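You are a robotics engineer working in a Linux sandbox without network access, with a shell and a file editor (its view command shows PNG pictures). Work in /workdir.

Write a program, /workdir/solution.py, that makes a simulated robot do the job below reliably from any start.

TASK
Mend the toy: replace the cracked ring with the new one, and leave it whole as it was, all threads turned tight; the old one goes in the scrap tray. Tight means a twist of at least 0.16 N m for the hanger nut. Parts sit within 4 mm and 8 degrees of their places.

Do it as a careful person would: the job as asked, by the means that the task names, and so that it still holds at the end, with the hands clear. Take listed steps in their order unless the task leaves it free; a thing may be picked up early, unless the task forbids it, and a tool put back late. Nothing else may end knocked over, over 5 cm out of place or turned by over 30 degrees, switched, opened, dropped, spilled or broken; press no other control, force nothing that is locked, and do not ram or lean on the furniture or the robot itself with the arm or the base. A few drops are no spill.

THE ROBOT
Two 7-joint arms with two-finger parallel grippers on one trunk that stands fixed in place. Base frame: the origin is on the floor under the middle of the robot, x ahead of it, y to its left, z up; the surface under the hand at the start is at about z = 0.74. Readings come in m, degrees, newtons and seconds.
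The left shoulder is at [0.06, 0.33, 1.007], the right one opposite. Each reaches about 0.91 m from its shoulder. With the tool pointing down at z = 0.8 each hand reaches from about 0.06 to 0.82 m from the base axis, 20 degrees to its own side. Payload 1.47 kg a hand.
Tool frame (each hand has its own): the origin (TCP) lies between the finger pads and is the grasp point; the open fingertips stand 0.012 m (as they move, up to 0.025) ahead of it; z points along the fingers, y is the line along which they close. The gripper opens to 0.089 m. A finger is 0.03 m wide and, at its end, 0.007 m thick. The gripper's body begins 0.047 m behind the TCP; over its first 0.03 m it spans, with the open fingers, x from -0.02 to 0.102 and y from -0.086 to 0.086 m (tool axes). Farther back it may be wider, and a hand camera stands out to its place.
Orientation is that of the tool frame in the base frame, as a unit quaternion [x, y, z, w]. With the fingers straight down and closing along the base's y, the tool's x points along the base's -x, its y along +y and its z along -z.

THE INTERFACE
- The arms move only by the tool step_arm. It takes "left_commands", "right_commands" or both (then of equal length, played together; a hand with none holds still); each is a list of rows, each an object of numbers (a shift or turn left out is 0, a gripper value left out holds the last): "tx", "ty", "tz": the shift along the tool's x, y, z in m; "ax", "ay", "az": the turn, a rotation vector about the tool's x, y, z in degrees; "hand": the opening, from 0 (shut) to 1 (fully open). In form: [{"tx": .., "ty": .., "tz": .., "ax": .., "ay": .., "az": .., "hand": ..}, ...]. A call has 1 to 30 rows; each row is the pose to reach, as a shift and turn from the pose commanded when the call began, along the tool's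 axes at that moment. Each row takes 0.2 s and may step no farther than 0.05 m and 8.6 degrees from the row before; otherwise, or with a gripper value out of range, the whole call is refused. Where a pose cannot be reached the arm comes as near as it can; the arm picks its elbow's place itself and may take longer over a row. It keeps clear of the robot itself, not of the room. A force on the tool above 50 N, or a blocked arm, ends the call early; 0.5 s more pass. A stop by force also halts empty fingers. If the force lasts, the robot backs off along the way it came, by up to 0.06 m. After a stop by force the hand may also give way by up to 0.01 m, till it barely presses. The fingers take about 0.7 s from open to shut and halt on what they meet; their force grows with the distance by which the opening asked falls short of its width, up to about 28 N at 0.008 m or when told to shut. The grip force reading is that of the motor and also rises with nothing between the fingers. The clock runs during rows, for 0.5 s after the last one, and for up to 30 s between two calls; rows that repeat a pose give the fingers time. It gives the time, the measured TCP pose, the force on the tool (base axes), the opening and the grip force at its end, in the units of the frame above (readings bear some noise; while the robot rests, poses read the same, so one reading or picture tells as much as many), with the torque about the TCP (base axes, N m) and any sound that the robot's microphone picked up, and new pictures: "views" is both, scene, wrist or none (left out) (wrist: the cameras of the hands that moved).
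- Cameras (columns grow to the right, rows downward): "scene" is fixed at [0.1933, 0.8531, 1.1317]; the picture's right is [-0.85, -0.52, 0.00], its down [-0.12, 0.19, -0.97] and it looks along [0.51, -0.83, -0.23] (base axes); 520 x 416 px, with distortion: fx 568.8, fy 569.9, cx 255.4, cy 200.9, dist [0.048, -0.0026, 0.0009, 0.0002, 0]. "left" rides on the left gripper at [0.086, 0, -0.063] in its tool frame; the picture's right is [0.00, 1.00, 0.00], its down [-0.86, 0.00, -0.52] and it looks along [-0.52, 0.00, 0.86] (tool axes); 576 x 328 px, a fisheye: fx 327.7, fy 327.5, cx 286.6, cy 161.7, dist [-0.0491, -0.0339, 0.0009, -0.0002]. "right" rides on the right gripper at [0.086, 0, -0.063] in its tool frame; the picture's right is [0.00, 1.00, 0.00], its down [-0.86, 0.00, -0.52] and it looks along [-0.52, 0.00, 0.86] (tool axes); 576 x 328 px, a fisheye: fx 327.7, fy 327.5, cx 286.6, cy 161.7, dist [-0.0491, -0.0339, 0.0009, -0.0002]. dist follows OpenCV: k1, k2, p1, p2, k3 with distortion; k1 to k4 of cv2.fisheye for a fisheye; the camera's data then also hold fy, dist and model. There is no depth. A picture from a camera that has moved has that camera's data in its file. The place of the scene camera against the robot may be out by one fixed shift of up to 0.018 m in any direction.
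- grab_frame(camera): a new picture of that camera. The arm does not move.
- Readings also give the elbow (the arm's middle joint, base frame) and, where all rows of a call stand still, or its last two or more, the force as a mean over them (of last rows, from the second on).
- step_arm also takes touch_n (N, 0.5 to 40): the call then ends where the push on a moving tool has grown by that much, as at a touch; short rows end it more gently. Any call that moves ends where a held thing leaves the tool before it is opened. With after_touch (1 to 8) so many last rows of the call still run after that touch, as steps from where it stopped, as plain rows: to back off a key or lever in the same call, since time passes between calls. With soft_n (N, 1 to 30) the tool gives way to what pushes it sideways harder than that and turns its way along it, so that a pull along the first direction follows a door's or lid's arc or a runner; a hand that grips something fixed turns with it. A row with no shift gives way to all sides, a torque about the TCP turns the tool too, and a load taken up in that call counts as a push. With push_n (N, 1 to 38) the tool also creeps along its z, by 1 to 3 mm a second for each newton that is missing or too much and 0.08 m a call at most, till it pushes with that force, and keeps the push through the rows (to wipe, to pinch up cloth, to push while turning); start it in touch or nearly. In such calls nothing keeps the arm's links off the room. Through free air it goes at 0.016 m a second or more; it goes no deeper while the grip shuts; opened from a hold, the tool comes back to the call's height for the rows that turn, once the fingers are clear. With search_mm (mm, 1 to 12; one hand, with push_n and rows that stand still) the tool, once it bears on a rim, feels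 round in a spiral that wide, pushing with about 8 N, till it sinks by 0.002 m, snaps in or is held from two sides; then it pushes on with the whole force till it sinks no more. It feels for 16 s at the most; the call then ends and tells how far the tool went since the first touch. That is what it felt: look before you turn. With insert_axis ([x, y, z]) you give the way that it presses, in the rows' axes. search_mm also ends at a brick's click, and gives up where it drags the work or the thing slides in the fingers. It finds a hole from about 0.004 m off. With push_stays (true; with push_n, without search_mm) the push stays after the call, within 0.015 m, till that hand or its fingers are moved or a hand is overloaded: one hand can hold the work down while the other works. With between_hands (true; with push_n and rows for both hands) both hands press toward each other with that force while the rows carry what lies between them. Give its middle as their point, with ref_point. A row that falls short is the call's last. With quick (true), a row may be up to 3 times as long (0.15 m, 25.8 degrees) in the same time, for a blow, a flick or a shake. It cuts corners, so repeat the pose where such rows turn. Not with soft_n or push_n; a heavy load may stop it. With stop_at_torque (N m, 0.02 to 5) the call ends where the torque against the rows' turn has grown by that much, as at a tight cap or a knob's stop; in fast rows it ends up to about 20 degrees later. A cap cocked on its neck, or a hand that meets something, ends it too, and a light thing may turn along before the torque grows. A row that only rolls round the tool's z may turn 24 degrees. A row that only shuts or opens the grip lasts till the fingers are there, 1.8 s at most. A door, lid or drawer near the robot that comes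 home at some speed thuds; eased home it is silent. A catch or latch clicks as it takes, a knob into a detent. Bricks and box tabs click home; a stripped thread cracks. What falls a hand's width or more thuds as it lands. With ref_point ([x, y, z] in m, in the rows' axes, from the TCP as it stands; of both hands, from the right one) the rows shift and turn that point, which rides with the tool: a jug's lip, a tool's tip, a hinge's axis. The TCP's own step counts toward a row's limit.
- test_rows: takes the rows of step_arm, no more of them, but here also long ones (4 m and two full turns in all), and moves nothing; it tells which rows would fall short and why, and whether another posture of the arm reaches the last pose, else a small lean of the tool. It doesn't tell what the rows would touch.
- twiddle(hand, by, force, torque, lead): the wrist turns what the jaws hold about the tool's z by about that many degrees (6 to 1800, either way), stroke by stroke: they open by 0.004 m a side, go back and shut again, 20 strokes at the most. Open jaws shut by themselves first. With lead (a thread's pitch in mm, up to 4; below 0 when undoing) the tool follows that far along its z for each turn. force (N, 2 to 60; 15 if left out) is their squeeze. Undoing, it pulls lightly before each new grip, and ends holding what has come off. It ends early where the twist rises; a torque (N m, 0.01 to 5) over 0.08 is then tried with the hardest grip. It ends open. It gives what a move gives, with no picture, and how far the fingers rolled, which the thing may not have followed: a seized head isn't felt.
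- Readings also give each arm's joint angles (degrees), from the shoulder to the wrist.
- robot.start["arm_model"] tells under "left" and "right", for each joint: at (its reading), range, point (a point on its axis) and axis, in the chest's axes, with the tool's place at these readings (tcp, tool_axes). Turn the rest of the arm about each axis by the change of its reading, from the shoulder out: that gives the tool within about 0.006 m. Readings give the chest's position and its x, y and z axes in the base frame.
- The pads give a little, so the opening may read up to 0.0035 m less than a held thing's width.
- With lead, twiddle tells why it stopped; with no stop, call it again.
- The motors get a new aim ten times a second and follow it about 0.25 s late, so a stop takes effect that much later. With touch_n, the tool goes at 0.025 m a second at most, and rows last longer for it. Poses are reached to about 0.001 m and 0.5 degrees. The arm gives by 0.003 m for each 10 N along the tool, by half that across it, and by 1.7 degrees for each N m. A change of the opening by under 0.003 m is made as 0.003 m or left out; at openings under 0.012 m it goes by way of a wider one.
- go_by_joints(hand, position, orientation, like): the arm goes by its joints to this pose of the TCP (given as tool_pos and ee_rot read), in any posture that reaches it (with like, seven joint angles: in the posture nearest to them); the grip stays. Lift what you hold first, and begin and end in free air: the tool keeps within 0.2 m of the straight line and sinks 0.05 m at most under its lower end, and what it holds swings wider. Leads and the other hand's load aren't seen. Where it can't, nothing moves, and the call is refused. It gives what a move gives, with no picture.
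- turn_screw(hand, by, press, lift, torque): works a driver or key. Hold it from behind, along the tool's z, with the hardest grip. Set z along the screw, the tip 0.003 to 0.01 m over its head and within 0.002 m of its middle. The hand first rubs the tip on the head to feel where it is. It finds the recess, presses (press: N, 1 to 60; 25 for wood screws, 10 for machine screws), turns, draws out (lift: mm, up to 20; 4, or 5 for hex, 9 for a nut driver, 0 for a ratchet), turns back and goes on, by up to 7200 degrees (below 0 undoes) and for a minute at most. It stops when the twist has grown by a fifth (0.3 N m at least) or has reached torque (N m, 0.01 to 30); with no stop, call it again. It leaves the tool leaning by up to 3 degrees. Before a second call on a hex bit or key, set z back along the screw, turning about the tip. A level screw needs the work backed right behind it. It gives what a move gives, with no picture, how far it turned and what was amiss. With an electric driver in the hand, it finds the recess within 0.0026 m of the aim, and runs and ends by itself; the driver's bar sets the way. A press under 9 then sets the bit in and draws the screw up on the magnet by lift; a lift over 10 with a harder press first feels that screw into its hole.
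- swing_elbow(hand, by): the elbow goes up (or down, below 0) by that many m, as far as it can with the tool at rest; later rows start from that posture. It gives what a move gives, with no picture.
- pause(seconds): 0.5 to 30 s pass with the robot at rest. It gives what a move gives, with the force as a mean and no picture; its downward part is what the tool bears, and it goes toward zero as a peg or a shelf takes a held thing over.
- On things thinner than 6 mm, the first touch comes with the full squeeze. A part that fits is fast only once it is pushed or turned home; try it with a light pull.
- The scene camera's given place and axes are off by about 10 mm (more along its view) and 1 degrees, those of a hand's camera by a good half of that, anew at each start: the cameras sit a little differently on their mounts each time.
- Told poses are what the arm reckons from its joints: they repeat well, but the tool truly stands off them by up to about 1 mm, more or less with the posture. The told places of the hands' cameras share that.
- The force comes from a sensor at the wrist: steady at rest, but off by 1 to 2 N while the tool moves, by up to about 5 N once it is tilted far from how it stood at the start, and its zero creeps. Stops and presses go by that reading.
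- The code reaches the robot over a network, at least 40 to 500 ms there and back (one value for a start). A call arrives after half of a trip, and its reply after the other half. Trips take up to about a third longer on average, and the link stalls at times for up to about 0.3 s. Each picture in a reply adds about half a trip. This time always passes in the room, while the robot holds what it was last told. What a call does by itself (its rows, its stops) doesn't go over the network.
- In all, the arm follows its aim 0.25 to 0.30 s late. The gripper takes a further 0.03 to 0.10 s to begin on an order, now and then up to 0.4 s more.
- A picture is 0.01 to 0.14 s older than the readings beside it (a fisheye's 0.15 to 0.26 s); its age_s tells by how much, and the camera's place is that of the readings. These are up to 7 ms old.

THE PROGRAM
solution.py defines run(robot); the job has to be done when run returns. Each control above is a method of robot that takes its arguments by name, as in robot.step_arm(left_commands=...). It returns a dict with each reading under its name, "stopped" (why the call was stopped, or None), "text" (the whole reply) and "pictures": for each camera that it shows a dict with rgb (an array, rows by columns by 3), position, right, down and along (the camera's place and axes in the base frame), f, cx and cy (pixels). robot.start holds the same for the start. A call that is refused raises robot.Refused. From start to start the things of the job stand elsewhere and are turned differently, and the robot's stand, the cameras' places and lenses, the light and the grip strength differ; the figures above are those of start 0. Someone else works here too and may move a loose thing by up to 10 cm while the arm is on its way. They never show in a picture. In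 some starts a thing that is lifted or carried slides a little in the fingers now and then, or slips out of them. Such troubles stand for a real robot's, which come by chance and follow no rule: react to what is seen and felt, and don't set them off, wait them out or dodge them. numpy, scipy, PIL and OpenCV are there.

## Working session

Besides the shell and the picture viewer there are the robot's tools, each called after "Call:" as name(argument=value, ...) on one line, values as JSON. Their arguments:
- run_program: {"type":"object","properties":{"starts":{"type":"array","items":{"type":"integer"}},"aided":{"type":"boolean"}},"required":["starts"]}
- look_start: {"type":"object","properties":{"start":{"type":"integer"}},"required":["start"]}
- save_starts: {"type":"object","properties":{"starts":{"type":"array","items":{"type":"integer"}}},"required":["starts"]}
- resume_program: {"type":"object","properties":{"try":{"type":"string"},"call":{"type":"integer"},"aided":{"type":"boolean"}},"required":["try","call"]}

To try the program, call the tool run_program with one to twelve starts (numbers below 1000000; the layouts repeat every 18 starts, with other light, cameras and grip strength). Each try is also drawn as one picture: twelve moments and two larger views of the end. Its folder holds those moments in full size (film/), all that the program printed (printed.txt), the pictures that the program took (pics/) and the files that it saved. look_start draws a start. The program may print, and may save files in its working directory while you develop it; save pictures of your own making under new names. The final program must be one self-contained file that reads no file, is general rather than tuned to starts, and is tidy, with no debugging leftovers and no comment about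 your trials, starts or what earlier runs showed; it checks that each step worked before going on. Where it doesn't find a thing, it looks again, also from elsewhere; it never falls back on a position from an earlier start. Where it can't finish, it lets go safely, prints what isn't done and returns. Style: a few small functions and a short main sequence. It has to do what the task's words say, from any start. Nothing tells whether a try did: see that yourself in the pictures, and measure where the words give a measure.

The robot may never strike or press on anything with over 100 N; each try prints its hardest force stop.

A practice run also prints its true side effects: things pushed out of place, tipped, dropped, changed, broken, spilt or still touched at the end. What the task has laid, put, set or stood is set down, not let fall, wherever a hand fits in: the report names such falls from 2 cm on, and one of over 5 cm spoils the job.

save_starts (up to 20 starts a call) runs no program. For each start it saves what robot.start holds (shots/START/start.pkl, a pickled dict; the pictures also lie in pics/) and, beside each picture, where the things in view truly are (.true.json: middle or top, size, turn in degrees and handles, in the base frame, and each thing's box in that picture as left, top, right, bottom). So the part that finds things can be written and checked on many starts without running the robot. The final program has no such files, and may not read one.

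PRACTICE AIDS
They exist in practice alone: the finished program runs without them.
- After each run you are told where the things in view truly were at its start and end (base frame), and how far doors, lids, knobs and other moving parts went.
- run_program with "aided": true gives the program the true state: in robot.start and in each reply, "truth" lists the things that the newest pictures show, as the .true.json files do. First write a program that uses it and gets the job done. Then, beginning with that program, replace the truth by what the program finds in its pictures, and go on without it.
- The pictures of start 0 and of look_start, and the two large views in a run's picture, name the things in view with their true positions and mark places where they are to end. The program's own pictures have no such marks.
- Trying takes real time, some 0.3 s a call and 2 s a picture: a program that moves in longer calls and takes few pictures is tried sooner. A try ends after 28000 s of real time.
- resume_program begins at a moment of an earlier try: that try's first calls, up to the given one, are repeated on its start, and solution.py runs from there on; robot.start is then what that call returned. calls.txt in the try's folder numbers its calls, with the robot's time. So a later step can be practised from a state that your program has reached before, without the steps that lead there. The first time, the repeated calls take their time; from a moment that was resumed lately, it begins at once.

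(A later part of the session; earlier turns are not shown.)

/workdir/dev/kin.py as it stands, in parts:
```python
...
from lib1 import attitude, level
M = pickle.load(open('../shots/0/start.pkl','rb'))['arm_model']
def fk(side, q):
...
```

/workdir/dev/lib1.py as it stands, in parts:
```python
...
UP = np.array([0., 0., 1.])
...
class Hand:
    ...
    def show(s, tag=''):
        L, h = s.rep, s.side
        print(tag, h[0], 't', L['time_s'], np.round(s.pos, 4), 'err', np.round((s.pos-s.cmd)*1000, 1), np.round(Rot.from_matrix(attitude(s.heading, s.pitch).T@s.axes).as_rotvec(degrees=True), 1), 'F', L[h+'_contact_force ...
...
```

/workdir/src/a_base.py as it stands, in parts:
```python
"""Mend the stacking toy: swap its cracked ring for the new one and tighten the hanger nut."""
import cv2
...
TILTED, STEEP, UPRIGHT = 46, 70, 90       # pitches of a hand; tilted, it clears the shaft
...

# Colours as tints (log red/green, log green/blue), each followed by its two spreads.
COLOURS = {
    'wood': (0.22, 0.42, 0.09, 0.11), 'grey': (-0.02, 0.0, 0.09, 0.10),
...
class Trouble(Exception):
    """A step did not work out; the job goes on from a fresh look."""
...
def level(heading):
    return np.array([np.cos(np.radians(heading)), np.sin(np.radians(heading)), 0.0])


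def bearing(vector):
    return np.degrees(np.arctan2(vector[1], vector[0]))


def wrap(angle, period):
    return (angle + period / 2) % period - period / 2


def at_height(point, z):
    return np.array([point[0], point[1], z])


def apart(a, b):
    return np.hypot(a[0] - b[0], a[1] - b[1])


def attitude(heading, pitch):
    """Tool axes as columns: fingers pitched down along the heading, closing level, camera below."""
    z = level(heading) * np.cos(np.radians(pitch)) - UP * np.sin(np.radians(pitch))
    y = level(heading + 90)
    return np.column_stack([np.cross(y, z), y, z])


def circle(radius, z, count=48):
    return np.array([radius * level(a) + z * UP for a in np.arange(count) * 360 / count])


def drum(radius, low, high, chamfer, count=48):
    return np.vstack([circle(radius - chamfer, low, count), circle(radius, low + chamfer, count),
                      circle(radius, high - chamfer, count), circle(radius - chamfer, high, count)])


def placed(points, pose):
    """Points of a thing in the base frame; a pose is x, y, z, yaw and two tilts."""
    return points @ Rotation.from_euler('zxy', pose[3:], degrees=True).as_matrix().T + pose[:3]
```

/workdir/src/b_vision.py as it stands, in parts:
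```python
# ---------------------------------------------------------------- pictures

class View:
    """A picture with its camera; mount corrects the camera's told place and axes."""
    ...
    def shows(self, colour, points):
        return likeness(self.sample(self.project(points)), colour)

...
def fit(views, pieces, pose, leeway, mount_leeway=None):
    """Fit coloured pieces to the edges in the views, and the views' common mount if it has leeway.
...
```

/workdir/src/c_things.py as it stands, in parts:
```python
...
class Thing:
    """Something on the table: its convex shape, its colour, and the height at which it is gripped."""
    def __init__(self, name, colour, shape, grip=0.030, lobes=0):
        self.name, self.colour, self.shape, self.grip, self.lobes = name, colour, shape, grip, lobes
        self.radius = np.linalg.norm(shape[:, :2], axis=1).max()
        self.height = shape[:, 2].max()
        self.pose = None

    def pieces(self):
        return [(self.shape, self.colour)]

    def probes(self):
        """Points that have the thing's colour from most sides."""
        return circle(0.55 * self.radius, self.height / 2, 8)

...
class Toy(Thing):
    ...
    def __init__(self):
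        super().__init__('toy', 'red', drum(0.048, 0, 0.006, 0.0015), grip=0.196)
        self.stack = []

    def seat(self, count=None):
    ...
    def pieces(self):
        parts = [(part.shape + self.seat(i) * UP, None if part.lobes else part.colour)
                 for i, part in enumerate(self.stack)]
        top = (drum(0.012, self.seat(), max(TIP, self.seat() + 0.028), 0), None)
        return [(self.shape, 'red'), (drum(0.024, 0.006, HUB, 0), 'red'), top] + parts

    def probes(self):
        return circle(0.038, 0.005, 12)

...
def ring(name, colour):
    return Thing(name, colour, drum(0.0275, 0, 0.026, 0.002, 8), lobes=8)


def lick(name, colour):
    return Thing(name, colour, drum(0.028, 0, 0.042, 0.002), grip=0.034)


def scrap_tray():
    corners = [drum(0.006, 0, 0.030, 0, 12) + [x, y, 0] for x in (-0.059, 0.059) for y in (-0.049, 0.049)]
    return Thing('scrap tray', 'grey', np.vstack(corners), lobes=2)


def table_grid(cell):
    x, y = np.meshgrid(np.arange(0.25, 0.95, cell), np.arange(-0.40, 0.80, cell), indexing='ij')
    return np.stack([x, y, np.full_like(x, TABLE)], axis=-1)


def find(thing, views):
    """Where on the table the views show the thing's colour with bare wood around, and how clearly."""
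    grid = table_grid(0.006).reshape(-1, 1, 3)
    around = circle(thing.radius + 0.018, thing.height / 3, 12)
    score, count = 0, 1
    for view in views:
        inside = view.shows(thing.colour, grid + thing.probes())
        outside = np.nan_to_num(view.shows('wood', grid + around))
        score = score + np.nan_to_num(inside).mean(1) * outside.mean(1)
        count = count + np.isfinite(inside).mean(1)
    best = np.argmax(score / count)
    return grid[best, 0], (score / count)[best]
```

View /workdir/my/z.png

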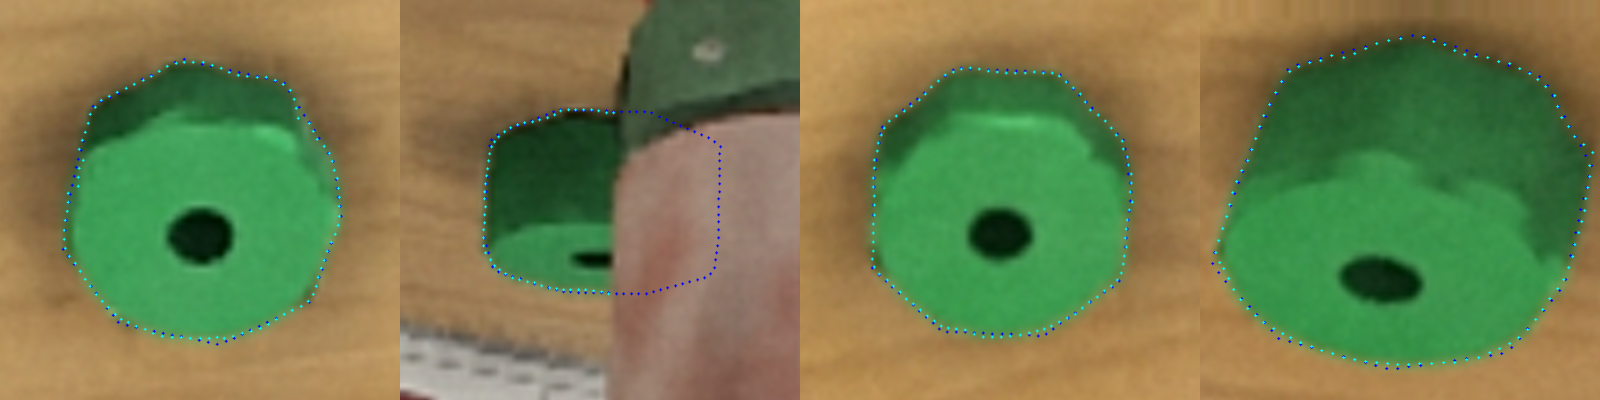

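```bash
cd /workdir; head -4 runs/007_start12/printed.txt | cut -c1-190; head -4 runs/007_start3/printed.txt | cut -c1-190
cd /workdir/src; cat > d_hand.py <<'E'
# ---------------------------------------------------------------- hands

class Hand:
    """One arm with its gripper and its camera."""

    # Spheres that enclose the open hand: x, y, z in the tool frame, and the radius.
    BODY = np.array([(x, side * y, z, radius) for side in (-1, 1) for x, y, z, radius in (
        (0, 0.050, 0.002, 0.016), (0, 0.058, -0.03, 0.02), (0, 0.06, -0.065, 0.028),
        (0.082, 0.012, -0.07, 0.02), (0.045, 0, -0.09, 0.03), (0, 0.01, -0.12, 0.045),
        (0, 0, -0.18, 0.055), (0, 0, -0.25, 0.09))])

    def __init__(self, robot, side):
        self.robot, self.side = robot, side
        self.sign = 1 if side == 'left' else -1
        self.shoulder = np.add(robot.start['chest position'], robot.start['arm_model'][side]['point'][0])
        self.mount, self.calibrated = np.zeros(6), False
        self.load, self.hold, self.pressing = None, None, False
        self.read(robot.start)
        self.aim = (self.heading, UPRIGHT)

    def read(self, reply):
        self.pos = np.array(reply[f'{self.side}_tool_pos'])
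        self.axes = Rotation.from_quat(reply[f'{self.side}_ee_rot']).as_matrix()
        self.width = reply[f'{self.side}_gripper_width']
        self.force, self.torque = reply[f'{self.side}_contact_force'], reply[f'{self.side}_torque']
        middle = self.azimuth(self.pos) - 180  # of the headings that the wrist can roll to
        self.heading = middle + wrap(bearing(self.axes[:, 1]) - 90 - middle, 360)
        self.pitch = bearing([self.axes[:, 2] @ level(self.heading), -self.axes[2, 2]])

    def azimuth(self, point):
        return bearing(point[:2] - self.shoulder[:2])

    def stretch(self, point, heading, pitch):
        """Distance from the shoulder to the wrist."""
        return np.linalg.norm(point - 0.247 * attitude(heading, pitch)[:, 2] - self.shoulder)

    def spheres(self, point, heading, pitch):
        return np.column_stack([point + self.BODY[:, :3] @ attitude(heading, pitch).T, self.BODY[:, 3]])

    def look(self):
        return View(self.robot.grab_frame(camera=self.side)['pictures'][self.side], self.mount)

    def call(self, control, **arguments):
        """Run a control, see that the load is still there, and return why it stopped."""
        try:
            reply = control(**arguments)
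        except self.robot.Refused as refusal:
            raise Trouble(f'the {self.side} arm refused: {refusal}')
        self.read(reply)
        stopped = reply['stopped'] or ''
        if self.load and self.width < self.load.width - 0.008:
            lost, self.load = self.load, None
            raise Trouble(f'the {lost.name} slipped from the fingers')
        if self.load:
            self.load.pose = self.load_pose(self.pos, self.heading)
        return stopped

    def play(self, rows, **options):
        return self.call(self.robot.step_arm, **{f'{self.side}_commands': rows}, **options)

    def row(self, point, heading, pitch):
        turn = Rotation.from_matrix(self.axes.T @ attitude(heading, pitch)).as_rotvec(degrees=True)
        values = np.append((point - self.pos) @ self.axes, turn)
        return dict(zip(('tx', 'ty', 'tz', 'ax', 'ay', 'az'), values.tolist()))

    def advance(self, goal, step, **options):
        """One call's worth of the straight way to the goal and the aim."""
        here, there = np.array([*self.pos, self.heading, self.pitch]), np.array([*goal, *self.aim])
        count = 1 + int(max(np.linalg.norm(goal - self.pos) / step, np.linalg.norm((there - here)[3:]) / 7))
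        way = np.linspace(here, there, count + 1)[1:25]
        rows = [self.row(pose[:3], *pose[3:]) for pose in way]
        return self.play(rows + rows[-1:] * 2 * (count == len(way)), **options)

    def probe(self, goal, step, force):
        """Go straight toward the goal until the tool meets this force; tell whether it did."""
        for _ in range(3 + int(np.linalg.norm(goal - self.pos) / step / 20)):
            if self.advance(goal, step, touch_n=force):
                return True
            if np.linalg.norm(goal - self.pos) < 0.0025:
                return False
        raise Trouble(f'the {self.side} hand fell short')

    def glide(self, goal, step=0.005, force=5):
        """Go slowly to where there should be nothing in the way."""
        if self.probe(goal, step, force):
            raise Trouble(f'the {self.side} hand met something')

    def move(self, goal, heading=None, pitch=None, step=0.03):
        """Go straight through free air."""
        self.aim = (self.aim[0] if heading is None else heading, pitch or self.aim[1])
        for _ in range(5):
            if self.advance(goal, step):
                raise Trouble(f'the {self.side} hand was stopped')
            turn = np.subtract(self.aim, (self.heading, self.pitch))
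            if np.linalg.norm(goal - self.pos) < 0.0025 and np.linalg.norm(turn) < 1:
                return
        raise Trouble(f'the {self.side} hand fell short')

    def settle(self, goal):
        """Go to the goal as closely as the arm can."""
        for _ in range(3):
            self.move(goal)
            if apart(goal, self.pos) < 0.0004:
                return

    def open(self, width=0.089):
        self.load = None
        self.play([{'hand': min(1.0, width / 0.089)}] * 2)

    def grasp(self, thing):
        self.play([{'hand': 0.0}] * 3)
        if abs(self.width - thing.width) > 0.005:
            raise Trouble(f'the fingers did not close on the {thing.name}')
        self.take(thing)

    def take(self, thing):
        """Note how the thing sits in the hand: ahead, aside, up, and its turn."""
        shift = Rotation.from_euler('z', -self.heading, degrees=True).apply(thing.pose[:3] - self.pos)
        self.load, self.hold = thing, np.append(shift, thing.pose[3] - self.heading)

    def load_pose(self, point, heading):
        shift = Rotation.from_euler('z', heading, degrees=True).apply(self.hold[:3])
        return np.array([*(point + shift), self.hold[3] + heading, 0, 0])

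    def tool_for(self, place, heading):
        """Where the tool has to be for its load to stand at the place."""
        return place[:3] - self.load_pose(np.zeros(3), heading)[:3]

    def twiddle(self, **arguments):
        self.load = None
        stopped = self.call(self.robot.twiddle, hand=self.side, force=20, **arguments)
        self.aim = (self.heading, UPRIGHT)
        return stopped

    def rise(self, z=HIGH):
        if self.pos[2] < z - 0.003:
            self.move(at_height(self.pos, z), step=0.02)

    def home(self):
        return at_height(self.shoulder + [0.38, 0.06, 0], HIGH + 0.08)

    def unfold(self):
        """Take up, over the home place, a posture that leaves every joint room."""
        heading = self.azimuth(self.home()) - 30
        orientation = Rotation.from_matrix(attitude(heading, UPRIGHT)).as_quat()
        self.call(self.robot.go_by_joints, hand=self.side, position=self.home().tolist(),
                  orientation=orientation.tolist(), like=[0, -10, 0, 115, 0, 75, 150 * self.sign])
        self.aim = (heading, UPRIGHT)

    def retire(self):
        self.rise()
        self.move(self.home(), self.azimuth(self.home()) - 30, UPRIGHT)


E
cat > e_job.py <<'E'
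# ---------------------------------------------------------------- the bench: what is where

class Bench:
    """What is known of the table and the things on it, and where the hands have room."""

    def __init__(self, robot):
        self.robot = robot
        self.hands = self.left, self.right = Hand(robot, 'left'), Hand(robot, 'right')
        self.toy, self.tray = Toy(), scrap_tray()
        self.cracked, self.new = ring('cracked ring', 'pale'), ring('new ring', 'green')
        self.nut = Thing('hanger nut', 'red', drum(0.0218, 0, 0.021, 0.0015), grip=0.0265)
        self.parts = [self.cracked, self.new, lick('pink lick', 'pink'), ring('yellow roller', 'yellow'),
                      lick('brown lick', 'brown'), self.nut]
        self.margin, self.fixtures = None, []
        self.order, self.yaws, self.toy_home = None, {}, None
        self.tight = False

    def loose(self):
        held = [hand.load for hand in self.hands]
        return [part for part in self.parts if part not in self.toy.stack + held]

    def in_tray(self, part):
        return part in self.loose() and apart(part.pose, self.tray.pose) < 0.055

    def obstacles(self, hand, *but):
        things = [t for t in [self.toy, self.tray] + self.loose() if t not in but and t.pose is not None]
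        columns = self.fixtures + [column for thing in things for column in thing.columns()]
        if self.right.pressing and hand is self.left:
            columns += [(x, y, r, z + r) for x, y, z, r in self.right.spheres(self.right.pos, *self.right.aim)]
        return np.array(columns)

    def map_table(self, views):
        """Note where there is bare table, and take whatever stands behind that as in the way."""
        grid = table_grid(0.01)
        wood = np.array([view.shows('wood', grid) for view in views])
        bare = np.sum(wood > 0.6, axis=0) >= np.maximum(1, 0.3 * np.isfinite(wood).sum(0))
        for thing in [self.toy, self.tray] + self.loose():
            bare |= np.linalg.norm(grid[..., :2] - thing.pose[:2], axis=-1) < thing.radius + 0.015
        bare = ndimage.binary_fill_holes(ndimage.median_filter(bare, 5))
        self.margin = 0.01 * ndimage.distance_transform_edt(bare)
        depth = 0.01 * ndimage.distance_transform_edt(~bare)
        behind = np.maximum.accumulate(bare, axis=0) & ~bare & (depth < 0.12)
        grid[..., 2] += 2.5 * depth
        self.fixtures = [(x, y, 0.008, top) for x, y, top in grid[::2, ::2][behind[::2, ::2]]]

    def grip_heading(self, hand, pitch, point, but, wanted=None):
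        """Cost and heading of the best way to have the tool at the point; wanted is (heading, period)."""
        columns = self.obstacles(hand, *but)
        columns = columns[np.linalg.norm(columns[:, :2] - point[:2], axis=1) < 0.35]
        best = (np.inf, None)
        for turn in np.arange(-80, -13, 2) if pitch == TILTED else np.arange(-335, -14, 5):
            heading = hand.azimuth(point) + turn
            poses = [point, standoff(point, heading, pitch, self.toy in but)]
            longest = hand.stretch(at_height(point, HIGH), heading, pitch)
            cost = (min(-35 - turn, 90) / 50) ** 2 + (max(0, longest - 0.675) / 0.01) ** 2
            if wanted:
                cost += min(6, (wrap(heading - wanted[0], wanted[1]) / 3) ** 2)
            if cost < best[0] and longest < 0.71 and min(hand.stretch(p, heading, pitch) for p in poses) > 0.26:
                gap = min(clearance(hand.spheres(p, heading, pitch), columns) for p in poses)
                if gap > 0.004:
                    best = min(best, (cost + (max(0, 0.03 - gap) / 0.008) ** 2, heading))
        return best

    def heading_for(self, hand, pitch, point, but, wanted=None):
        cost, heading = self.grip_heading(hand, pitch, point, but, wanted)
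        if heading is None:
            raise Trouble(f'the {hand.side} hand has no room at the {but[0].name}')
        return heading

    def spot_cost(self, thing, spot, grips):
        """How badly a spot suits a thing that has to be gripped there in each of these ways."""
        return sum(self.grip_heading(hand, pitch, at_height(spot, TABLE + z), [thing])[0]
                   for hand, pitch, z in grips)

    def free_spot(self, thing, grips, near):
        """The best bare spot near a place, away from the other things and the ways to them."""
        spots = table_grid(0.01)[::2, ::2][self.margin[::2, ::2] > thing.radius + 0.045]
        costs = np.linalg.norm(spots[:, :2] - near[:2], axis=1) / 0.05
        for other in [self.toy, self.tray] + self.loose():
            if other is not thing:
                gaps = np.linalg.norm(spots[:, :2] - other.pose[:2], axis=1) - other.radius - thing.radius
                wanted = 0.12 if other in (self.toy, self.new) and thing is not self.toy else 0.07
                costs += np.where(gaps < 0.025, np.inf, (np.maximum(0, wanted - gaps) / 0.015) ** 2)
        best, chosen = np.inf, None
        for i in np.argsort(costs):
            if costs[i] < best:
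                cost = costs[i] + self.spot_cost(thing, spots[i], grips)
                if cost < best:
                    best, chosen = cost, spots[i]
        if chosen is None:
            raise Trouble(f'there is no free spot for the {thing.name}')
        return chosen


def clearance(spheres, columns):
    """The least gap between spheres (x, y, z, radius) and columns (x, y, radius, top)."""
    columns = np.reshape(columns, (-1, 4))
    aside = np.linalg.norm(spheres[:, None, :2] - columns[:, :2], axis=-1) - columns[:, 2]
    above = spheres[:, 2:3] - columns[:, 3]
    return np.min(np.hypot(np.maximum(aside, 0), np.maximum(above, 0)) - spheres[:, 3:], initial=1.0)


def standoff(point, heading, pitch, tall):
    """From where a hand has a last full look at what it is to grip at the point."""
    if pitch == TILTED:
        return at_height(point - (0.09 if tall else 0.04) * level(heading), LOW)
    return at_height(point, max(LOW, point[2] + 0.055))


# ---------------------------------------------------------------- looking

def locate(thing, views, leeway=(0.02, 0.02, 0)):
    """Refine a thing's pose in the views, which have to show it about where it was."""
    turns = (0, 0.5 * 360 / thing.lobes) if thing.lobes else (0,)
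    spin = 180 / thing.lobes if thing.lobes else 0
    fits = [fit(views, thing.pieces(), thing.pose + [0, 0, 0, turn, 0, 0], [*leeway, spin, 0, 0]) for turn in turns]
    pose, support = max(fits, key=lambda result: result[1])
    if support < 0.4:
        raise Trouble(f'the {thing.name} is not where it was')
    thing.put(pose)


def search(bench, thing, views):
    """Find a thing on the table, looking from more places for as long as it does not show."""
    for more in [None] + [(hand, turn) for turn in (-30, -100, -260) for hand in bench.hands]:
        if more:
            hand, turn = more
            point = hand.shoulder * [1, 0.4, 0] + [0.48, 0, HIGH + 0.05]
            hand.move(point, hand.azimuth(point) + turn, UPRIGHT)
            views.append(hand.look())
            hand.retire()
        place, score = find(thing, views, bench.margin)
        if score > 0.17:
            return thing.put([*place, 0 if thing.pose is None else thing.pose[3], 0, 0])
    raise Trouble(f'the {thing.name} is nowhere to be seen')


def read_stack(bench, views):
    """Tell from the colours on the spindle which parts are on it."""
    toy = bench.toy
    toy.stack = []

    def shown(part):
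        middle = toy.pose[:3] + (toy.seat() + 0.55 * part.height) * UP
        fronts = [np.array([middle + 0.9 * part.radius * level(bearing(view.eye - middle) + turn)
                            for turn in (-30, -10, 10, 30)]) for view in views]
        seen = np.array([view.shows(part.colour, front[None]).mean() for view, front in zip(views, fronts)])
        return np.median(seen[np.isfinite(seen)])

    while toy.seat() < TIP:
        part = max(bench.loose(), key=shown)
        if not shown(part) > 0.45:
            break
        toy.stack.append(part)
    toy.put(toy.pose)


def calibrate(bench, hand):
    """Learn how the hand's camera sits from several views of the toy, which the left also places."""
    toy, views, first = bench.toy, [], hand is bench.left
    azimuth, distance = hand.azimuth(toy.pose), apart(toy.pose, hand.shoulder)
    hand.mount[:] = 0
    if first:
        above = at_height(hand.shoulder + min(distance, 0.66) * level(azimuth), HIGH)
        for turn in (-320, -230, -140, -50):
            hand.move(above, azimuth + turn, UPRIGHT)
            views.append(hand.look())
        toy.pose = fit(views, toy.pieces(), toy.pose, [0.02, 0.02, 0, 0, 0, 0], MOUNT_LEEWAY)[0]
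    heading, back = azimuth - (45 if first else 20), max(0.11, distance - 0.72)
    for aside, z, pitch in ((0, HIGH, STEEP), (0, 0.90, TILTED), (0.05, LOW, TILTED), (-0.05, LOW, TILTED)):
        hand.move(at_height(toy.pose[:3] - back * level(heading) + aside * level(heading + 90), z), heading, pitch)
        views.append(hand.look())
    hand.retire()
    leeway = [0.02 * first] * 2 + [0] * 4
    toy.pose = fit(views, toy.pieces(), toy.pose, leeway, MOUNT_LEEWAY)[0]
    read_stack(bench, views[-3:])
    toy.pose, support = fit(views, toy.pieces(), toy.pose, leeway, MOUNT_LEEWAY)
    supports = [fit([view], toy.pieces(), toy.pose, [0.002] * 2 + [0] * 4)[1] for view in views]
    if support < 0.55 or min(supports) < 0.4 or np.abs(hand.mount[:3]).max() > 0.03:
        hand.mount[:] = 0
        raise Trouble(f'the views of the {hand.side} camera do not agree')
    hand.calibrated = True
    return views


def survey(bench):
    """Take the hands out of the way and find everything afresh."""
    for hand in bench.hands:
        if not hand.load:
            hand.open()
        hand.pressing = False
        hand.retire()
    scene = View(bench.robot.grab_frame(camera='scene')['pictures']['scene'], np.zeros(6))
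    views = [hand.look() for hand in bench.hands] + [scene]
    search(bench, bench.toy, views)
    close = [view for hand in bench.hands if not hand.calibrated for view in calibrate(bench, hand)]
    if not close:
        bench.toy.stack = []
        locate(bench.toy, views[:2])
        read_stack(bench, views)
    views += [view for view in close if view.eye[2] > HIGH]
    for thing in [bench.tray] + bench.loose():
        search(bench, thing, views)
    if bench.margin is None:
        bench.map_table(views)
    if bench.order is None:
        bench.order = [bench.new if part is bench.cracked else part for part in bench.toy.stack]
        bench.toy_home = bench.toy.pose[:3].copy()


def check_hold(hand):
    """See how the load really sits in the fingers, and return its tilt."""
    thing = hand.load
    leeway = [0.01, 0.01, 0.01, 4 if thing.lobes else 0, 6, 6]
    pose, support = fit([hand.look()], thing.pieces(), thing.pose, leeway)
    if support < 0.3:
        return np.inf
    thing.pose = pose
    hand.take(thing)
    return np.hypot(*pose[4:])


# ---------------------------------------------------------------- picking and placing

def travel(bench, hand, goal, heading, pitch):
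    """Go over to the goal: an empty hand above everything, a load as low as there is room."""
    z, load = HIGH, hand.load
    if load:
        columns = bench.obstacles(hand, load)
        way = np.linspace([*hand.pos, hand.heading, hand.pitch], [*goal, heading, pitch], 30)
        for z in np.append(np.arange(TABLE - hand.hold[2] + 0.012, HIGH, 0.02), HIGH):
            spheres = np.vstack([hand.spheres(at_height(p, z), *p[3:]) for p in way])
            rim = np.vstack([placed(circle(load.radius, 0, 12), hand.load_pose(at_height(p, z), p[3])) for p in way])
            if clearance(np.vstack([spheres, np.column_stack([rim, 0 * rim[:, 0]])]), columns) > 0.018:
                break
    step = 0.012 if load is bench.toy else 0.03
    if load or hand.pos[2] < z:
        hand.move(at_height(hand.pos, z), step=step)
    hand.move(at_height(goal, z), heading, pitch, step)
    if goal[2] < z - 0.003:
        hand.glide(goal)
    hand.rise(goal[2])


def reach_for(bench, hand, pitch, thing, height, short):
    """Bring the open fingers round a thing at a height over its foot, looking at each stage."""
    owner = bench.toy if thing in bench.toy.stack else thing
    tall = owner is bench.toy

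    def point():
        return thing.pose[:3] + height * UP - short * level(heading)

    heading = bench.heading_for(hand, pitch, thing.pose[:3] + height * UP, [owner])
    back = 0.10 if pitch == TILTED else 0.03 * (not tall)
    travel(bench, hand, at_height(point() - back * level(heading), HIGH), heading, max(pitch, STEEP))
    hand.open()
    view = hand.look()
    locate(owner, [view])
    if thing.lobes and tall:
        locate(thing, [view], (0.001, 0.001, 0))
    heading = bench.heading_for(hand, pitch, point(), [owner])
    travel(bench, hand, standoff(point(), heading, pitch, tall), heading, pitch)
    locate(owner, [hand.look()], spin=False)
    if pitch == TILTED:
        hand.rise(point()[2])
        hand.glide(at_height(point(), hand.pos[2]))
    hand.glide(point())
    hand.settle(point())


def pick(bench, hand, pitch, thing):
    """Grip a thing and lift it free of the table or the spindle."""
    on_toy = thing in bench.toy.stack
    reach_for(bench, hand, pitch, thing, thing.grip, 0.003 if pitch == TILTED else 0)
    hand.grasp(thing)
    if on_toy:
        bench.toy.stack.remove(thing)
        hand.glide(at_height(hand.pos, TABLE + TIP + 0.008 + thing.grip), 0.004)
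        hand.move(hand.pos - 0.09 * level(hand.heading))
    else:
        hand.move(hand.pos + 0.012 * UP, step=0.004)


def set_down(bench, hand, place, heading):
    """Lower the load at the place until it stands, let go and draw back."""
    thing = hand.load
    travel(bench, hand, hand.tool_for(place + 0.012 * UP, heading), heading, hand.aim[1])
    hand.probe(hand.pos - 0.03 * UP, 0.002, 2.5 + 2 * (thing is bench.toy))
    if not -0.012 < thing.pose[2] - place[2] < 0.008:
        raise Trouble(f'the {thing.name} did not come to stand')
    hand.open(hand.width + 0.012)
    thing.put([*thing.pose[:2], place[2], *thing.pose[3:]])
    hand.glide(at_height(hand.pos, max(LOW, hand.pos[2] + 0.05)))


def park(bench, hand, *grips):
    """Set the load down where this hand, and any other grips, can take it up again."""
    thing, pitch, toy = hand.load, hand.aim[1], bench.toy
    near = thing.pose if thing is toy else toy.pose[:3] - 0.15 * level(bench.left.azimuth(toy.pose) - 60)
    spot = bench.free_spot(thing, [(hand, pitch, thing.grip), *grips], near)
    set_down(bench, hand, spot, bench.heading_for(hand, pitch, spot + thing.grip * UP, [thing]))


def pick_somehow(bench, thing, grips):
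    """Pick a thing with the best of these hands and pitches."""
    hand, pitch = min(grips, key=lambda grip: bench.spot_cost(thing, thing.pose, [(*grip, thing.grip)]))
    for other in bench.hands:
        if other is not hand and not other.pressing:
            other.retire()
    pick(bench, hand, pitch, thing)
    return hand


def fetch(bench, hand, pitch, part):
    """Pick a part in this way, after moving it to a better spot if there is no room for that."""
    if part in bench.loose() and bench.spot_cost(part, part.pose, [(hand, pitch, part.grip)]) > 8:
        helper = pick_somehow(bench, part, [(h, p) for h in bench.hands for p in (UPRIGHT, TILTED) if not h.pressing])
        park(bench, helper, (hand, pitch, part.grip))
    pick_somehow(bench, part, [(hand, pitch)])


def feel_down(hand, centre, bottom, step, radii):
    """Lower the load's underside to a height, trying round the centre where it is held up."""
    shifts = [np.zeros(3)] + [shift for radius in radii for shift in circle(radius, 0, 6 + int(800 * radius))]
    for i, shift in enumerate(shifts):
        goal = hand.tool_for(at_height(centre + shift, bottom), hand.aim[0])
        if i:
            hand.move(hand.pos + 0.003 * UP)
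            hand.settle(at_height(goal, hand.pos[2]))
        if not hand.probe(goal, step, 2.5) or hand.pos[2] < goal[2] + 0.002:
            return centre + shift
    raise Trouble(f'the {hand.load.name} does not go onto the spindle')


def bring_over_tip(bench, hand, heading, pitch):
    """Hold the load just above the spindle's tip, with its hole on the axis."""
    toy, thing = bench.toy, hand.load

    def over_tip(gap):
        return hand.tool_for(toy.pose[:3] + (TIP + gap) * UP, heading)

    travel(bench, hand, standoff(over_tip(0.01), heading, pitch, True) if pitch == TILTED else over_tip(0.025), heading, pitch)
    locate(toy, [hand.look()])
    check_hold(hand)
    hand.rise(over_tip(0.012)[2])
    hand.move(over_tip(0.012))
    if check_hold(hand) > 3.5 or hand.hold[2] > 0.002 - thing.grip or np.linalg.norm(hand.hold[:2]) > 0.012:
        raise Trouble(f'the {thing.name} has shifted in the fingers')
    hand.settle(over_tip(0.004))


# ---------------------------------------------------------------- the steps of the job

def toy_grips(bench):
    return [(bench.left, UPRIGHT, bench.toy.grip), (bench.left, TILTED, 0.06), (bench.right, TILTED, 0.032)]


def lift_toy(bench):
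    return pick_somehow(bench, bench.toy, [(bench.left, UPRIGHT), (bench.left, TILTED), (bench.right, TILTED)])


def make_room(bench):
    """Stand the toy where both hands can work on it, unless it does already."""
    if bench.spot_cost(bench.toy, bench.toy.pose, toy_grips(bench)) > 9:
        park(bench, lift_toy(bench), *toy_grips(bench))


def put_toy_back(bench):
    toy = bench.toy
    if apart(toy.pose, bench.toy_home) > 0.025:
        hand = lift_toy(bench)
        point = bench.toy_home + toy.grip * UP
        set_down(bench, hand, bench.toy_home, bench.heading_for(hand, hand.aim[1], point, [toy], (hand.heading, 360)))


def hold_foot(bench):
    """Press the toy's foot onto the table with the right fingertips, one each side of the hub."""
    hand = bench.right
    if hand.pressing:
        return
    bench.left.retire()
    reach_for(bench, hand, TILTED, bench.toy, 0.045, 0.022)
    hand.open(0.064)
    if not hand.probe(hand.pos - 0.02 * UP, 0.003, 3):
        raise Trouble('the fingers did not find the foot of the toy')
    hand.play([{}] * 15, push_n=20, push_stays=True, insert_axis=(-UP @ hand.axes).tolist())
    if hand.force[2] < 15:
        raise Trouble('the foot of the toy is not held')
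    bench.toy.put(bench.toy.pose)
    hand.pressing = True


def release_foot(bench):
    hand = bench.right
    hand.pressing = False
    hand.play([hand.row(hand.pos + 0.004 * i * UP, hand.heading, hand.pitch) for i in range(1, 6)])
    hand.open()
    hand.move(at_height(hand.pos - 0.07 * level(hand.heading), LOW))
    hand.retire()


def undo_nut(bench):
    hand, nut = bench.left, bench.nut
    hold_foot(bench)
    reach_for(bench, hand, UPRIGHT, nut, nut.grip, 0)
    bench.tight = False
    if not any('come off' in hand.twiddle(by=-900, torque=0.8, lead=-1.5) for _ in range(3)):
        raise Trouble('the nut does not come off')
    nut.put([*(hand.pos - (nut.grip + 0.003) * UP), 0, 0, 0])
    hand.grasp(nut)
    bench.toy.stack.remove(nut)
    hand.glide(hand.pos + 0.025 * UP, 0.003)
    check_hold(hand)
    park(bench, hand)
    hand.retire()
    release_foot(bench)


def scrap(bench):
    """Lay the cracked ring in the middle of the tray."""
    hand, old, tray = bench.right, bench.cracked, bench.tray
    fetch(bench, hand, TILTED, old)
    bench.yaws.setdefault(bench.new, bench.yaws.get(old))
    for back, z in ((0.15, 0.88), (0.10, LOW)):
        point = tray.pose[:3] + (0.004 + old.grip) * UP
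        heading = bench.heading_for(hand, TILTED, point, [tray], (tray.pose[3], 90))
        travel(bench, hand, at_height(point - back * level(heading), z), heading, TILTED)
        locate(tray, [hand.look()])
    check_hold(hand)
    set_down(bench, hand, tray.pose[:3] + 0.004 * UP, heading)


def put_on(bench, part):
    """Slide a part down the spindle, turned as it was, and leave it on its seat."""
    hand, toy = bench.left, bench.toy
    fetch(bench, hand, TILTED, part)
    seat = TABLE + toy.seat()
    wanted = (bench.yaws[part] - hand.hold[3], 360 / (part.lobes or 1))
    heading = bench.heading_for(hand, TILTED, at_height(toy.pose, seat + part.grip), [toy], wanted)
    bring_over_tip(bench, hand, heading, TILTED)
    centre = feel_down(hand, toy.pose[:3], TABLE + TIP - 0.006, 0.002, (0.0025, 0.005))
    centre = feel_down(hand, centre, TABLE + SHOULDER - 0.007, 0.002, (0.0012, 0.0024))
    centre = feel_down(hand, centre, seat + 0.006, 0.004, (0.001,))
    hand.probe(hand.pos - 0.014 * UP, 0.002, 2.5)
    hand.open()
    toy.stack.append(part)
    hand.rise(max(LOW, hand.pos[2] + 0.005))
    hand.move(hand.pos - 0.09 * level(heading))
    hand.move(at_height(hand.pos, LOW))
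    view = hand.look()
    locate(toy, [view])
    read_stack(bench, [view])
    if part not in toy.stack:
        raise Trouble(f'the {part.name} is not on its seat')


def start_nut(bench):
    """Set the nut on the thread, far enough down to be turned on."""
    hand, toy, nut = bench.left, bench.toy, bench.nut
    fetch(bench, hand, UPRIGHT, nut)
    heading = bench.heading_for(hand, UPRIGHT, toy.pose[:3] + (TIP + nut.grip) * UP, [toy])
    bring_over_tip(bench, hand, heading, UPRIGHT)
    hand.probe(hand.pos - 0.02 * UP, 0.0015, 3)
    if nut.pose[2] > TABLE + TIP - 0.003:
        hand.play([{}] * 5, push_n=8, search_mm=4)
    if not -0.010 < nut.pose[2] - TABLE - TIP < -0.003:
        raise Trouble('the nut does not find the thread')
    toy.stack.append(nut)


def tighten_nut(bench):
    hand, nut = bench.left, bench.nut
    hold_foot(bench)
    if nut in bench.toy.stack:
        reach_for(bench, hand, UPRIGHT, nut, nut.grip + 0.007, 0)
    else:
        start_nut(bench)
    if not any('twist' in hand.twiddle(by=720, torque=0.25, lead=1.25) for _ in range(4)):
        raise Trouble('the nut does not get tight')
    hand.play([{'hand': 0.0}] * 3)
    hand.play([{'az': turn} for turn in (1, 2, 3, 4, 4, 4)])
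    twist = hand.torque[2]
    hand.open()
    hand.rise()
    hand.retire()
    release_foot(bench)
    if twist < 0.2:
        raise Trouble(f'the nut holds only {twist:.2f} N m')
    bench.tight = True


def undone(bench):
    """What is still missing, by the latest look."""
    checks = {'the cracked ring is not in the tray': bench.order and bench.in_tray(bench.cracked),
              'the toy is not whole': bench.toy.stack == bench.order, 'the nut is not tight': bench.tight}
    return [text for text, passed in checks.items() if not passed]


def mend(bench):
    """Do whatever is left of the job."""
    toy = bench.toy
    for hand in bench.hands:
        if hand.load:
            park(bench, hand)
    if undone(bench):
        make_room(bench)
    while toy.stack != bench.order[:len(toy.stack)]:
        top = toy.stack[-1]
        if top is bench.nut:
            undo_nut(bench)
        elif top is bench.cracked:
            scrap(bench)
        else:
            fetch(bench, bench.left, TILTED, top)
            park(bench, bench.left)
    if not bench.in_tray(bench.cracked):
        scrap(bench)
    for part in bench.order[len(toy.stack):-1]:
        put_on(bench, part)
    if not bench.tight:
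        tighten_nut(bench)
    put_toy_back(bench)


def run(robot):
    bench = Bench(robot)
    bench.right.unfold()
    bench.left.unfold()
    for _ in range(12):
        try:
            survey(bench)
            if not undone(bench):
                print('The toy is mended.')
                return
            mend(bench)
        except Trouble as trouble:
            print(f'Looking again: {trouble}.')
    print('Not done:', '; '.join(undone(bench)))
E
```

```text
top l t 7.6 [0.6333 0.3381 1.0186] err [-38.7  16.1   8.6] [-0.3  0.   5.1] F [-0.1, 0.0, 0.3] w 0.0889 [-138  -82   58   77   88  124  176]
top l t 11.3 [0.6343 0.3376 1.0176] err [-37.7  15.6   7.6] [-0.2 -0.2 95.1] F [0.2, 0.4, 0.1] w 0.0889 [-138  -82   58   77   89  123  176]
top l t 14.2 [0.6343 0.3376 1.0176] err [-37.7  15.6   7.6] [   0.     0.4 -174.9] F [0.4, 0.3, 0.2] w 0.0889 [-138  -82   58   77   89  123  176]
top l t 17.1 [0.6343 0.3376 1.0176] err [-37.7  15.6   7.6] [ -0.2   0.2 -84.9] F [0.1, 0.1, 0.2] w 0.0889 [-138  -82   58   77   89  123  176]
top l t 6.6 [0.6073 0.1981 1.0359] err [-59.7  22.1  25.9] [-0.1  0.1  5. ] F [0.0, -0.3, -0.1] w 0.0888 [-126  -84   51   78   92  129  176]
top l t 9.4 [0.6073 0.1981 1.0359] err [-59.7  22.1  25.9] [-0.2 -0.1 95. ] F [0.1, -0.2, 0.0] w 0.0888 [-126  -84   51   78   92  129  176]
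top l t 12.3 [0.6073 0.1981 1.0359] err [-59.7  22.1  25.9] [ 1.00e-01  4.00e-01 -1.75e+02] F [0.0, -0.2, -0.1] w 0.0888 [-126  -84   51   78   92  129  176]
top l t 15.2 [0.6073 0.1981 1.0359] err [-59.7  22.1  25.9] [ -0.1   0.2 -85. ] F [0.0, -0.1, 0.0] w 0.0888 [-126  -84   51   78   92  129  176]
```

```bash
cd /workdir/src; python3 - <<'E'
import re
def sub(f,a,b,n=1):
    s=open(f).read(); assert s.count(a)>=1,(f,a); open(f,'w').write(s.replace(a,b) if n==0 else s.replace(a,b,n))
sub('a_base.py',"\n# Colours as","MOUNT_LEEWAY = [0.006] * 3 + [0.01] * 3  # how far a hand's camera may sit off, in m and radians\n\n# Colours as")
sub('c_things.py',"""        self.pose = None

    def pieces(self):
        return [(self.shape""","""        self.width = 2 * self.radius - 0.002
        self.pose = None

    def put(self, pose):
        self.pose = np.array(pose, dtype=float)

    def pieces(self):
        return [(self.shape""")
sub('c_things.py',"""        self.stack = []
""","""        self.stack, self.width = [], 0.043

    def put(self, pose):
        super().put(pose)
        for i, part in enumerate(self.stack):
            part.put([*(self.pose[:3] + self.seat(i) * UP), 0 if part.pose is None else part.pose[3], 0, 0])
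""")
s=open('c_things.py').read()
s=s[:s.index('def find(')]+'''def find(thing, views, margin):
    """Where on the table the views show the thing's colour standing free, and how clearly."""
    grid = table_grid(0.01)
    grid = (grid if margin is None else grid[margin > 0]).reshape(-1, 1, 3)
    around = grid + circle(thing.radius + 0.018, thing.height / 3, 12)
    grounds = ('wood',) if margin is None or thing.colour == 'grey' else ('wood', 'grey')
    score, count = 0, 1
    for view in views:
        inside = view.shows(thing.colour, grid + thing.probes())
        outside = np.nan_to_num(sum(view.shows(ground, around) for ground in grounds))
        score = score + np.nan_to_num(inside).mean(1) * outside.mean(1)
        count = count + np.isfinite(inside).mean(1)
    score, grid = score / count, grid[:, 0]
    peak = np.linalg.norm(grid - grid[score.argmax()], axis=1) < 0.04
    return np.average(grid, axis=0, weights=peak * (score + 1e-3) ** 6), score.max()


'''
open('c_things.py','w').write(s)
sub('d_hand.py',"if self.load and self.width < self.load.width - 0.008:","if self.load and (self.width < self.load.width - 0.008 or f'{self.side} hand): the held' in stopped):")
sub('d_hand.py',"self.load.pose = self.load_pose(self.pos, self.heading)","self.load.put(self.load_pose(self.pos, self.heading))")
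sub('d_hand.py',"thing.width) > 0.005","thing.width) > 0.006")
s=open('e_job.py').read()
a=s.index('def locate('); b=s.index('def search(')
s=s[:a]+'''def locate(thing, views, leeway=0.02, any_turn=False):
    """Refine a thing's pose in the views, which have to show it about where it was."""
    period = 360 / thing.lobes if thing.lobes else 0
    turns = np.arange(4) * period / 4 if any_turn and period else [0]
    leeway = [leeway, leeway, 0, period / (3 if any_turn else 30), 0, 0]
    fits = [fit(views, thing.pieces(), thing.pose + [0, 0, 0, turn, 0, 0], leeway) for turn in turns]
    pose, support = max(fits, key=lambda result: result[1])
    if support < 0.4:
        raise Trouble(f'the {thing.name} is not where it was')
    thing.put(pose)


'''+s[b:]
open('e_job.py','w').write(s)
f='e_job.py'
sub(f,"grip=0.0265","grip=0.027")
sub(f,"poses = [point, standoff(point, heading, pitch, self.toy in but)]","poses = [point, point - 0.02 * level(heading) * (pitch == TILTED), standoff(point, heading, pitch, self.toy in but)]")
sub(f,"""        if not hand.load:
            hand.open()
        hand.pressing = False
""","""        if hand.pressing:
            release_foot(bench)
        if not hand.load:
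            hand.open()
""")
sub(f,"        bench.toy_home = bench.toy.pose[:3].copy()\n","")
sub(f,"    locate(owner, [view])\n    if thing.lobes and tall:\n        locate(thing, [view], (0.001, 0.001, 0))","    locate(owner, [view], any_turn=True)\n    if thing.lobes and tall:\n        locate(thing, [view], 0.001, any_turn=True)")
sub(f,"locate(owner, [hand.look()], spin=False)","locate(owner, [hand.look()])")
sub(f,"        bench.toy.stack.remove(thing)\n        hand.glide(at","        bench.toy.stack.remove(thing)\n        bench.yaws.setdefault(len(bench.toy.stack), thing.pose[3] - bench.toy.pose[3])\n        hand.glide(at")
sub(f,"    bench.yaws.setdefault(bench.new, bench.yaws.get(old))\n","")
sub(f,"(bench.yaws[part] - hand.hold[3],","(bench.yaws.get(len(toy.stack), 0) + toy.pose[3] - hand.hold[3],")
sub(f,"locate(tray, [hand.look()])","locate(tray, [hand.look()], any_turn=True)")
sub(f,"""> 9:
        park(""","""> 9:
        if bench.toy_home is None:
            bench.toy_home = bench.toy.pose[:3]
        park(""")
sub(f,"    if apart(toy.pose, bench.toy_home) > 0.025:\n","    if not bench.toy_at_home():\n")
sub(f,"(hand.heading, 360)))","(-hand.hold[3], 360)))")
sub(f,"    def obstacles(","    def toy_at_home(self):\n        return self.toy_home is None or apart(self.toy.pose, self.toy_home) < 0.015\n\n    def obstacles(")
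sub(f,"'the nut is not tight': bench.tight}","'the nut is not tight': bench.tight,\n              'the toy is not back in its place': bench.toy_at_home()}")
sub(f,"    if undone(bench):\n        make_room","    if not bench.tight:\n        make_room")
sub(f,"bench.toy, 0.045, 0.022)","bench.toy, 0.037, 0.022)")
sub(f,"hand.probe(hand.pos - 0.02 * UP, 0.003, 3)","hand.probe(hand.pos - 0.015 * UP, 0.003, 3)")
sub(f,"    bench.toy.put(bench.toy.pose)\n","")
sub(f,"lead=1.25","lead=1.5")
sub(f,"toy.pose = fit(views, toy.pieces(), toy.pose, [0.02, 0.02, 0, 0, 0, 0], MOUNT_LEEWAY)[0]","toy.put(fit(views, toy.pieces(), toy.pose, [0.02, 0.02, 0, 0, 0, 0], MOUNT_LEEWAY)[0])")
sub(f,"    toy.pose, support = fit(views, toy.pieces(), toy.pose, leeway, MOUNT_LEEWAY)\n","    pose, support = fit(views, toy.pieces(), toy.pose, leeway, MOUNT_LEEWAY)\n    toy.put(pose)\n")
sub(f,"    thing.pose = pose\n","    thing.put(pose)\n")
E
cat > z_log.py <<'E'


# ---- development logging
import pickle as _pk, functools as _ft, traceback as _tb
_LOG = open('log.txt', 'w'); _S = dict(t=0, n=0, truth={}, depth=0, bench=None); _PICS = []
_NAMES = {'toy': 'toy spindle', 'new ring': 'ring', 'pink lick': 'pink salt lick', 'brown lick': 'brown molasses lick'}
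def _say(*a):
    print(f"{_S['n']:4d} {_S['t']:6.1f}", ' ' * _S['depth'], *a, file=_LOG, flush=True)
def _r(v, k=1): return np.round(np.asarray(v, float), k).tolist()
def _vs(thing):
    t = _S['truth'].get(_NAMES.get(thing.name, thing.name))
    if not t or thing.pose is None: return ''
    z = t['foot_top_z'][0]
    return f"err {_r((thing.pose[:3] - [*t['centre'][:2], z]) * 1000)} yaw {wrap(thing.pose[3] - t['yaw'], 360 / (thing.lobes or 1)):.0f} true yaw {t['yaw']} tilt {t['tilt']}"
class _Robot:
    def __init__(s, r): s.r = r; s.start = r.start; s.Refused = r.Refused
    def __getattr__(s, k):
        f = getattr(s.r, k)
        def g(**kw):
            rep = f(**kw); _S['n'] += 1; _S['t'] = rep.get('time_s', _S['t'])
            if k == 'grab_frame':
                _S['truth'] = {t['name']: t for t in rep.get('truth') or []}
                b = _S['bench']; h = {'left': b.left, 'right': b.right}.get(kw['camera'])
                _PICS.append(dict(n=_S['n'], cam=kw['camera'], pic=rep['pictures'][kw['camera']], truth=_S['truth'], stack=[p.name for p in b.toy.stack],
                                  poses={t.name: None if t.pose is None else t.pose.copy() for t in b.parts + [b.toy, b.tray]},
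                                  hand=h and dict(pos=h.pos, heading=h.heading, pitch=h.pitch, width=h.width, mount=h.mount.copy(), load=h.load and h.load.name)))
            elif rep.get('stopped') or k != 'step_arm' or 'push_n' in kw:
                side = kw.get('hand') or ('left' if 'left_commands' in kw else 'right')
                _say('*', k, side, (rep.get('stopped') or '')[:95], _r(rep[side + '_tool_pos'], 4), rep[side + '_contact_force'], rep[side + '_gripper_width'], rep.get('fingers rolled', ''), rep.get('strokes', ''))
            if k != 'grab_frame':
                _S['rep'] = rep
                if rep.get('sound') or 'sound' in rep.get('text', ''): _say('SOUND', [l for l in rep['text'].split('\n') if 'sound' in l])
            return rep
        return g
def _nm(a):
    if isinstance(a, (Thing,)): return a.name
    if isinstance(a, Hand): return a.side
    if isinstance(a, np.ndarray) and a.size < 7: return str(_r(a, 4))
    if isinstance(a, (int, float, np.floating, np.integer)): return f'{a:.4g}'
    return None
def _trace(name, after=None):
    f = globals()[name]
    @_ft.wraps(f)
    def g(*a, **k):
        if not after: _say(name, *[x for x in map(_nm, a) if x])
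        _S['depth'] += 1
        try: r = f(*a, **k)
        except Trouble as e:
            if not hasattr(e, 'told'): e.told = 1; _say('TROUBLE', name, e, 'support', _S.get('sup'), [_r(_S['rep'][s + '_joint angles'], 0) for s in ('left', 'right')])
            raise
        finally: _S['depth'] -= 1
        if after: after(r, *a)
        return r
    globals()[name] = g
def _fit(r, *a): _S['sup'] = (_S.get('sup', [])[-3:] + [round(float(r[1]), 2)]); _S['fit'] = r[0]
_trace('fit', _fit)
_trace('find', lambda r, t, *a: _say('find', t.name, _r(r[0][:2], 3), round(float(r[1]), 2)))
_trace('locate', lambda r, t, *a: _say('locate', t.name, _r(t.pose[:2], 4), _S['sup'][-1], _vs(t)))
_trace('check_hold', lambda r, h: _say('hold', h.load.name, _r(h.hold[:3] * 1000), 'tilt', _r(_S['fit'][4:]), 'w', h.width, _S['sup'][-1], _vs(h.load)))
_trace('read_stack', lambda r, b, v: _say('stack', [p.colour for p in b.toy.stack]))
_trace('calibrate', lambda r, b, h: _say('calibrated', h.side, _r(h.mount[:3] * 1000), _r(np.degrees(h.mount[3:]), 2), _S['sup'], _vs(b.toy)))
for _n in 'survey reach_for pick set_down park feel_down bring_over_tip make_room put_toy_back hold_foot release_foot undo_nut scrap put_on start_nut tighten_nut mend travel'.split(): _trace(_n)
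_init = Bench.__init__
def _init2(s, r): _init(s, r); _S['bench'] = s
Bench.__init__ = _init2
_run = run
def run(robot):
    try: _run(_Robot(robot))
    except Exception: _say(_tb.format_exc()); print(_tb.format_exc()[-600:])
    finally:
        b = _S['bench']; _pk.dump(dict(pics=_PICS, margin=b.margin, fixtures=b.fixtures), open('log.pkl', 'wb'))
E
cat > build.sh <<'E'
#!/bin/bash
cd /workdir/src; cat a_base.py b_vision.py c_things.py d_hand.py e_job.py > ../dev/v.py
if [ "$1" = final ]; then cp ../dev/v.py ../solution.py; else cat ../dev/v.py z_log.py > ../solution.py; fi
python3 -m pyflakes ../dev/v.py 2>/dev/null; python3 -c "import ast;ast.parse(open('../solution.py').read())"; wc -l ../dev/v.py
E
chmod +x build.sh; sed -i 's/for _ in range(12):/for _ in range(3):/' e_job.py; ./build.sh
```

```text
978 ../dev/v.py
```

Call:
run_program(starts=[0], aided=true)

```text
start 0: the program ran to its end; ended at 282 s after 126 calls; force stops 0; side effects: toy foot is still touched; picture: runs/012_start0/film.png
truly, at the start (base frame, m): toy spindle middle [0.585, 0.223, 0.829], turned -107.0 degrees; ring middle [0.511, 0.005, 0.753], turned -67.0 degrees; pink salt lick middle [0.585, 0.223, 0.817], turned -107.0 degrees; yellow roller middle [0.585, 0.223, 0.851], turned -107.0 degrees; brown molasses lick middle [0.585, 0.223, 0.885], turned -107.0 degrees; hanger nut middle [0.585, 0.223, 0.93], turned -107.0 degrees; cracked ring middle [0.585, 0.223, 0.783], turned -107.0 degrees; toy scrap top [0.625, -0.1, 0.744], turned -90.0 degrees; scrap tray middle [0.625, -0.1, 0.755], turned -90.0 degrees
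truly, at the end (base frame, m): toy spindle middle [0.59, 0.23, 0.829], turned -107.0 degrees; ring middle [0.511, 0.005, 0.753], turned -67.0 degrees; pink salt lick middle [0.59, 0.229, 0.817], turned -107.0 degrees; yellow roller middle [0.59, 0.229, 0.851], turned -107.0 degrees; brown molasses lick middle [0.59, 0.229, 0.885], turned -107.0 degrees; hanger nut middle [0.59, 0.23, 0.929], turned -107.0 degrees; cracked ring middle [0.59, 0.229, 0.783], turned -107.0 degrees; toy scrap top [0.625, -0.1, 0.744], turned -90.0 degrees; stall toy leaflet middle [0.82, 0.275, 0.873], turned -96.0 degrees; scrap tray middle [0.625, -0.1, 0.755], turned -90.0 degrees
Looking again: the yellow roller is nowhere to be seen.
Looking again: the toy is not where it was.
Looking again: the toy is not where it was.
Not done: the cracked ring is not in the tray; the toy is not whole; the nut is not tight
```

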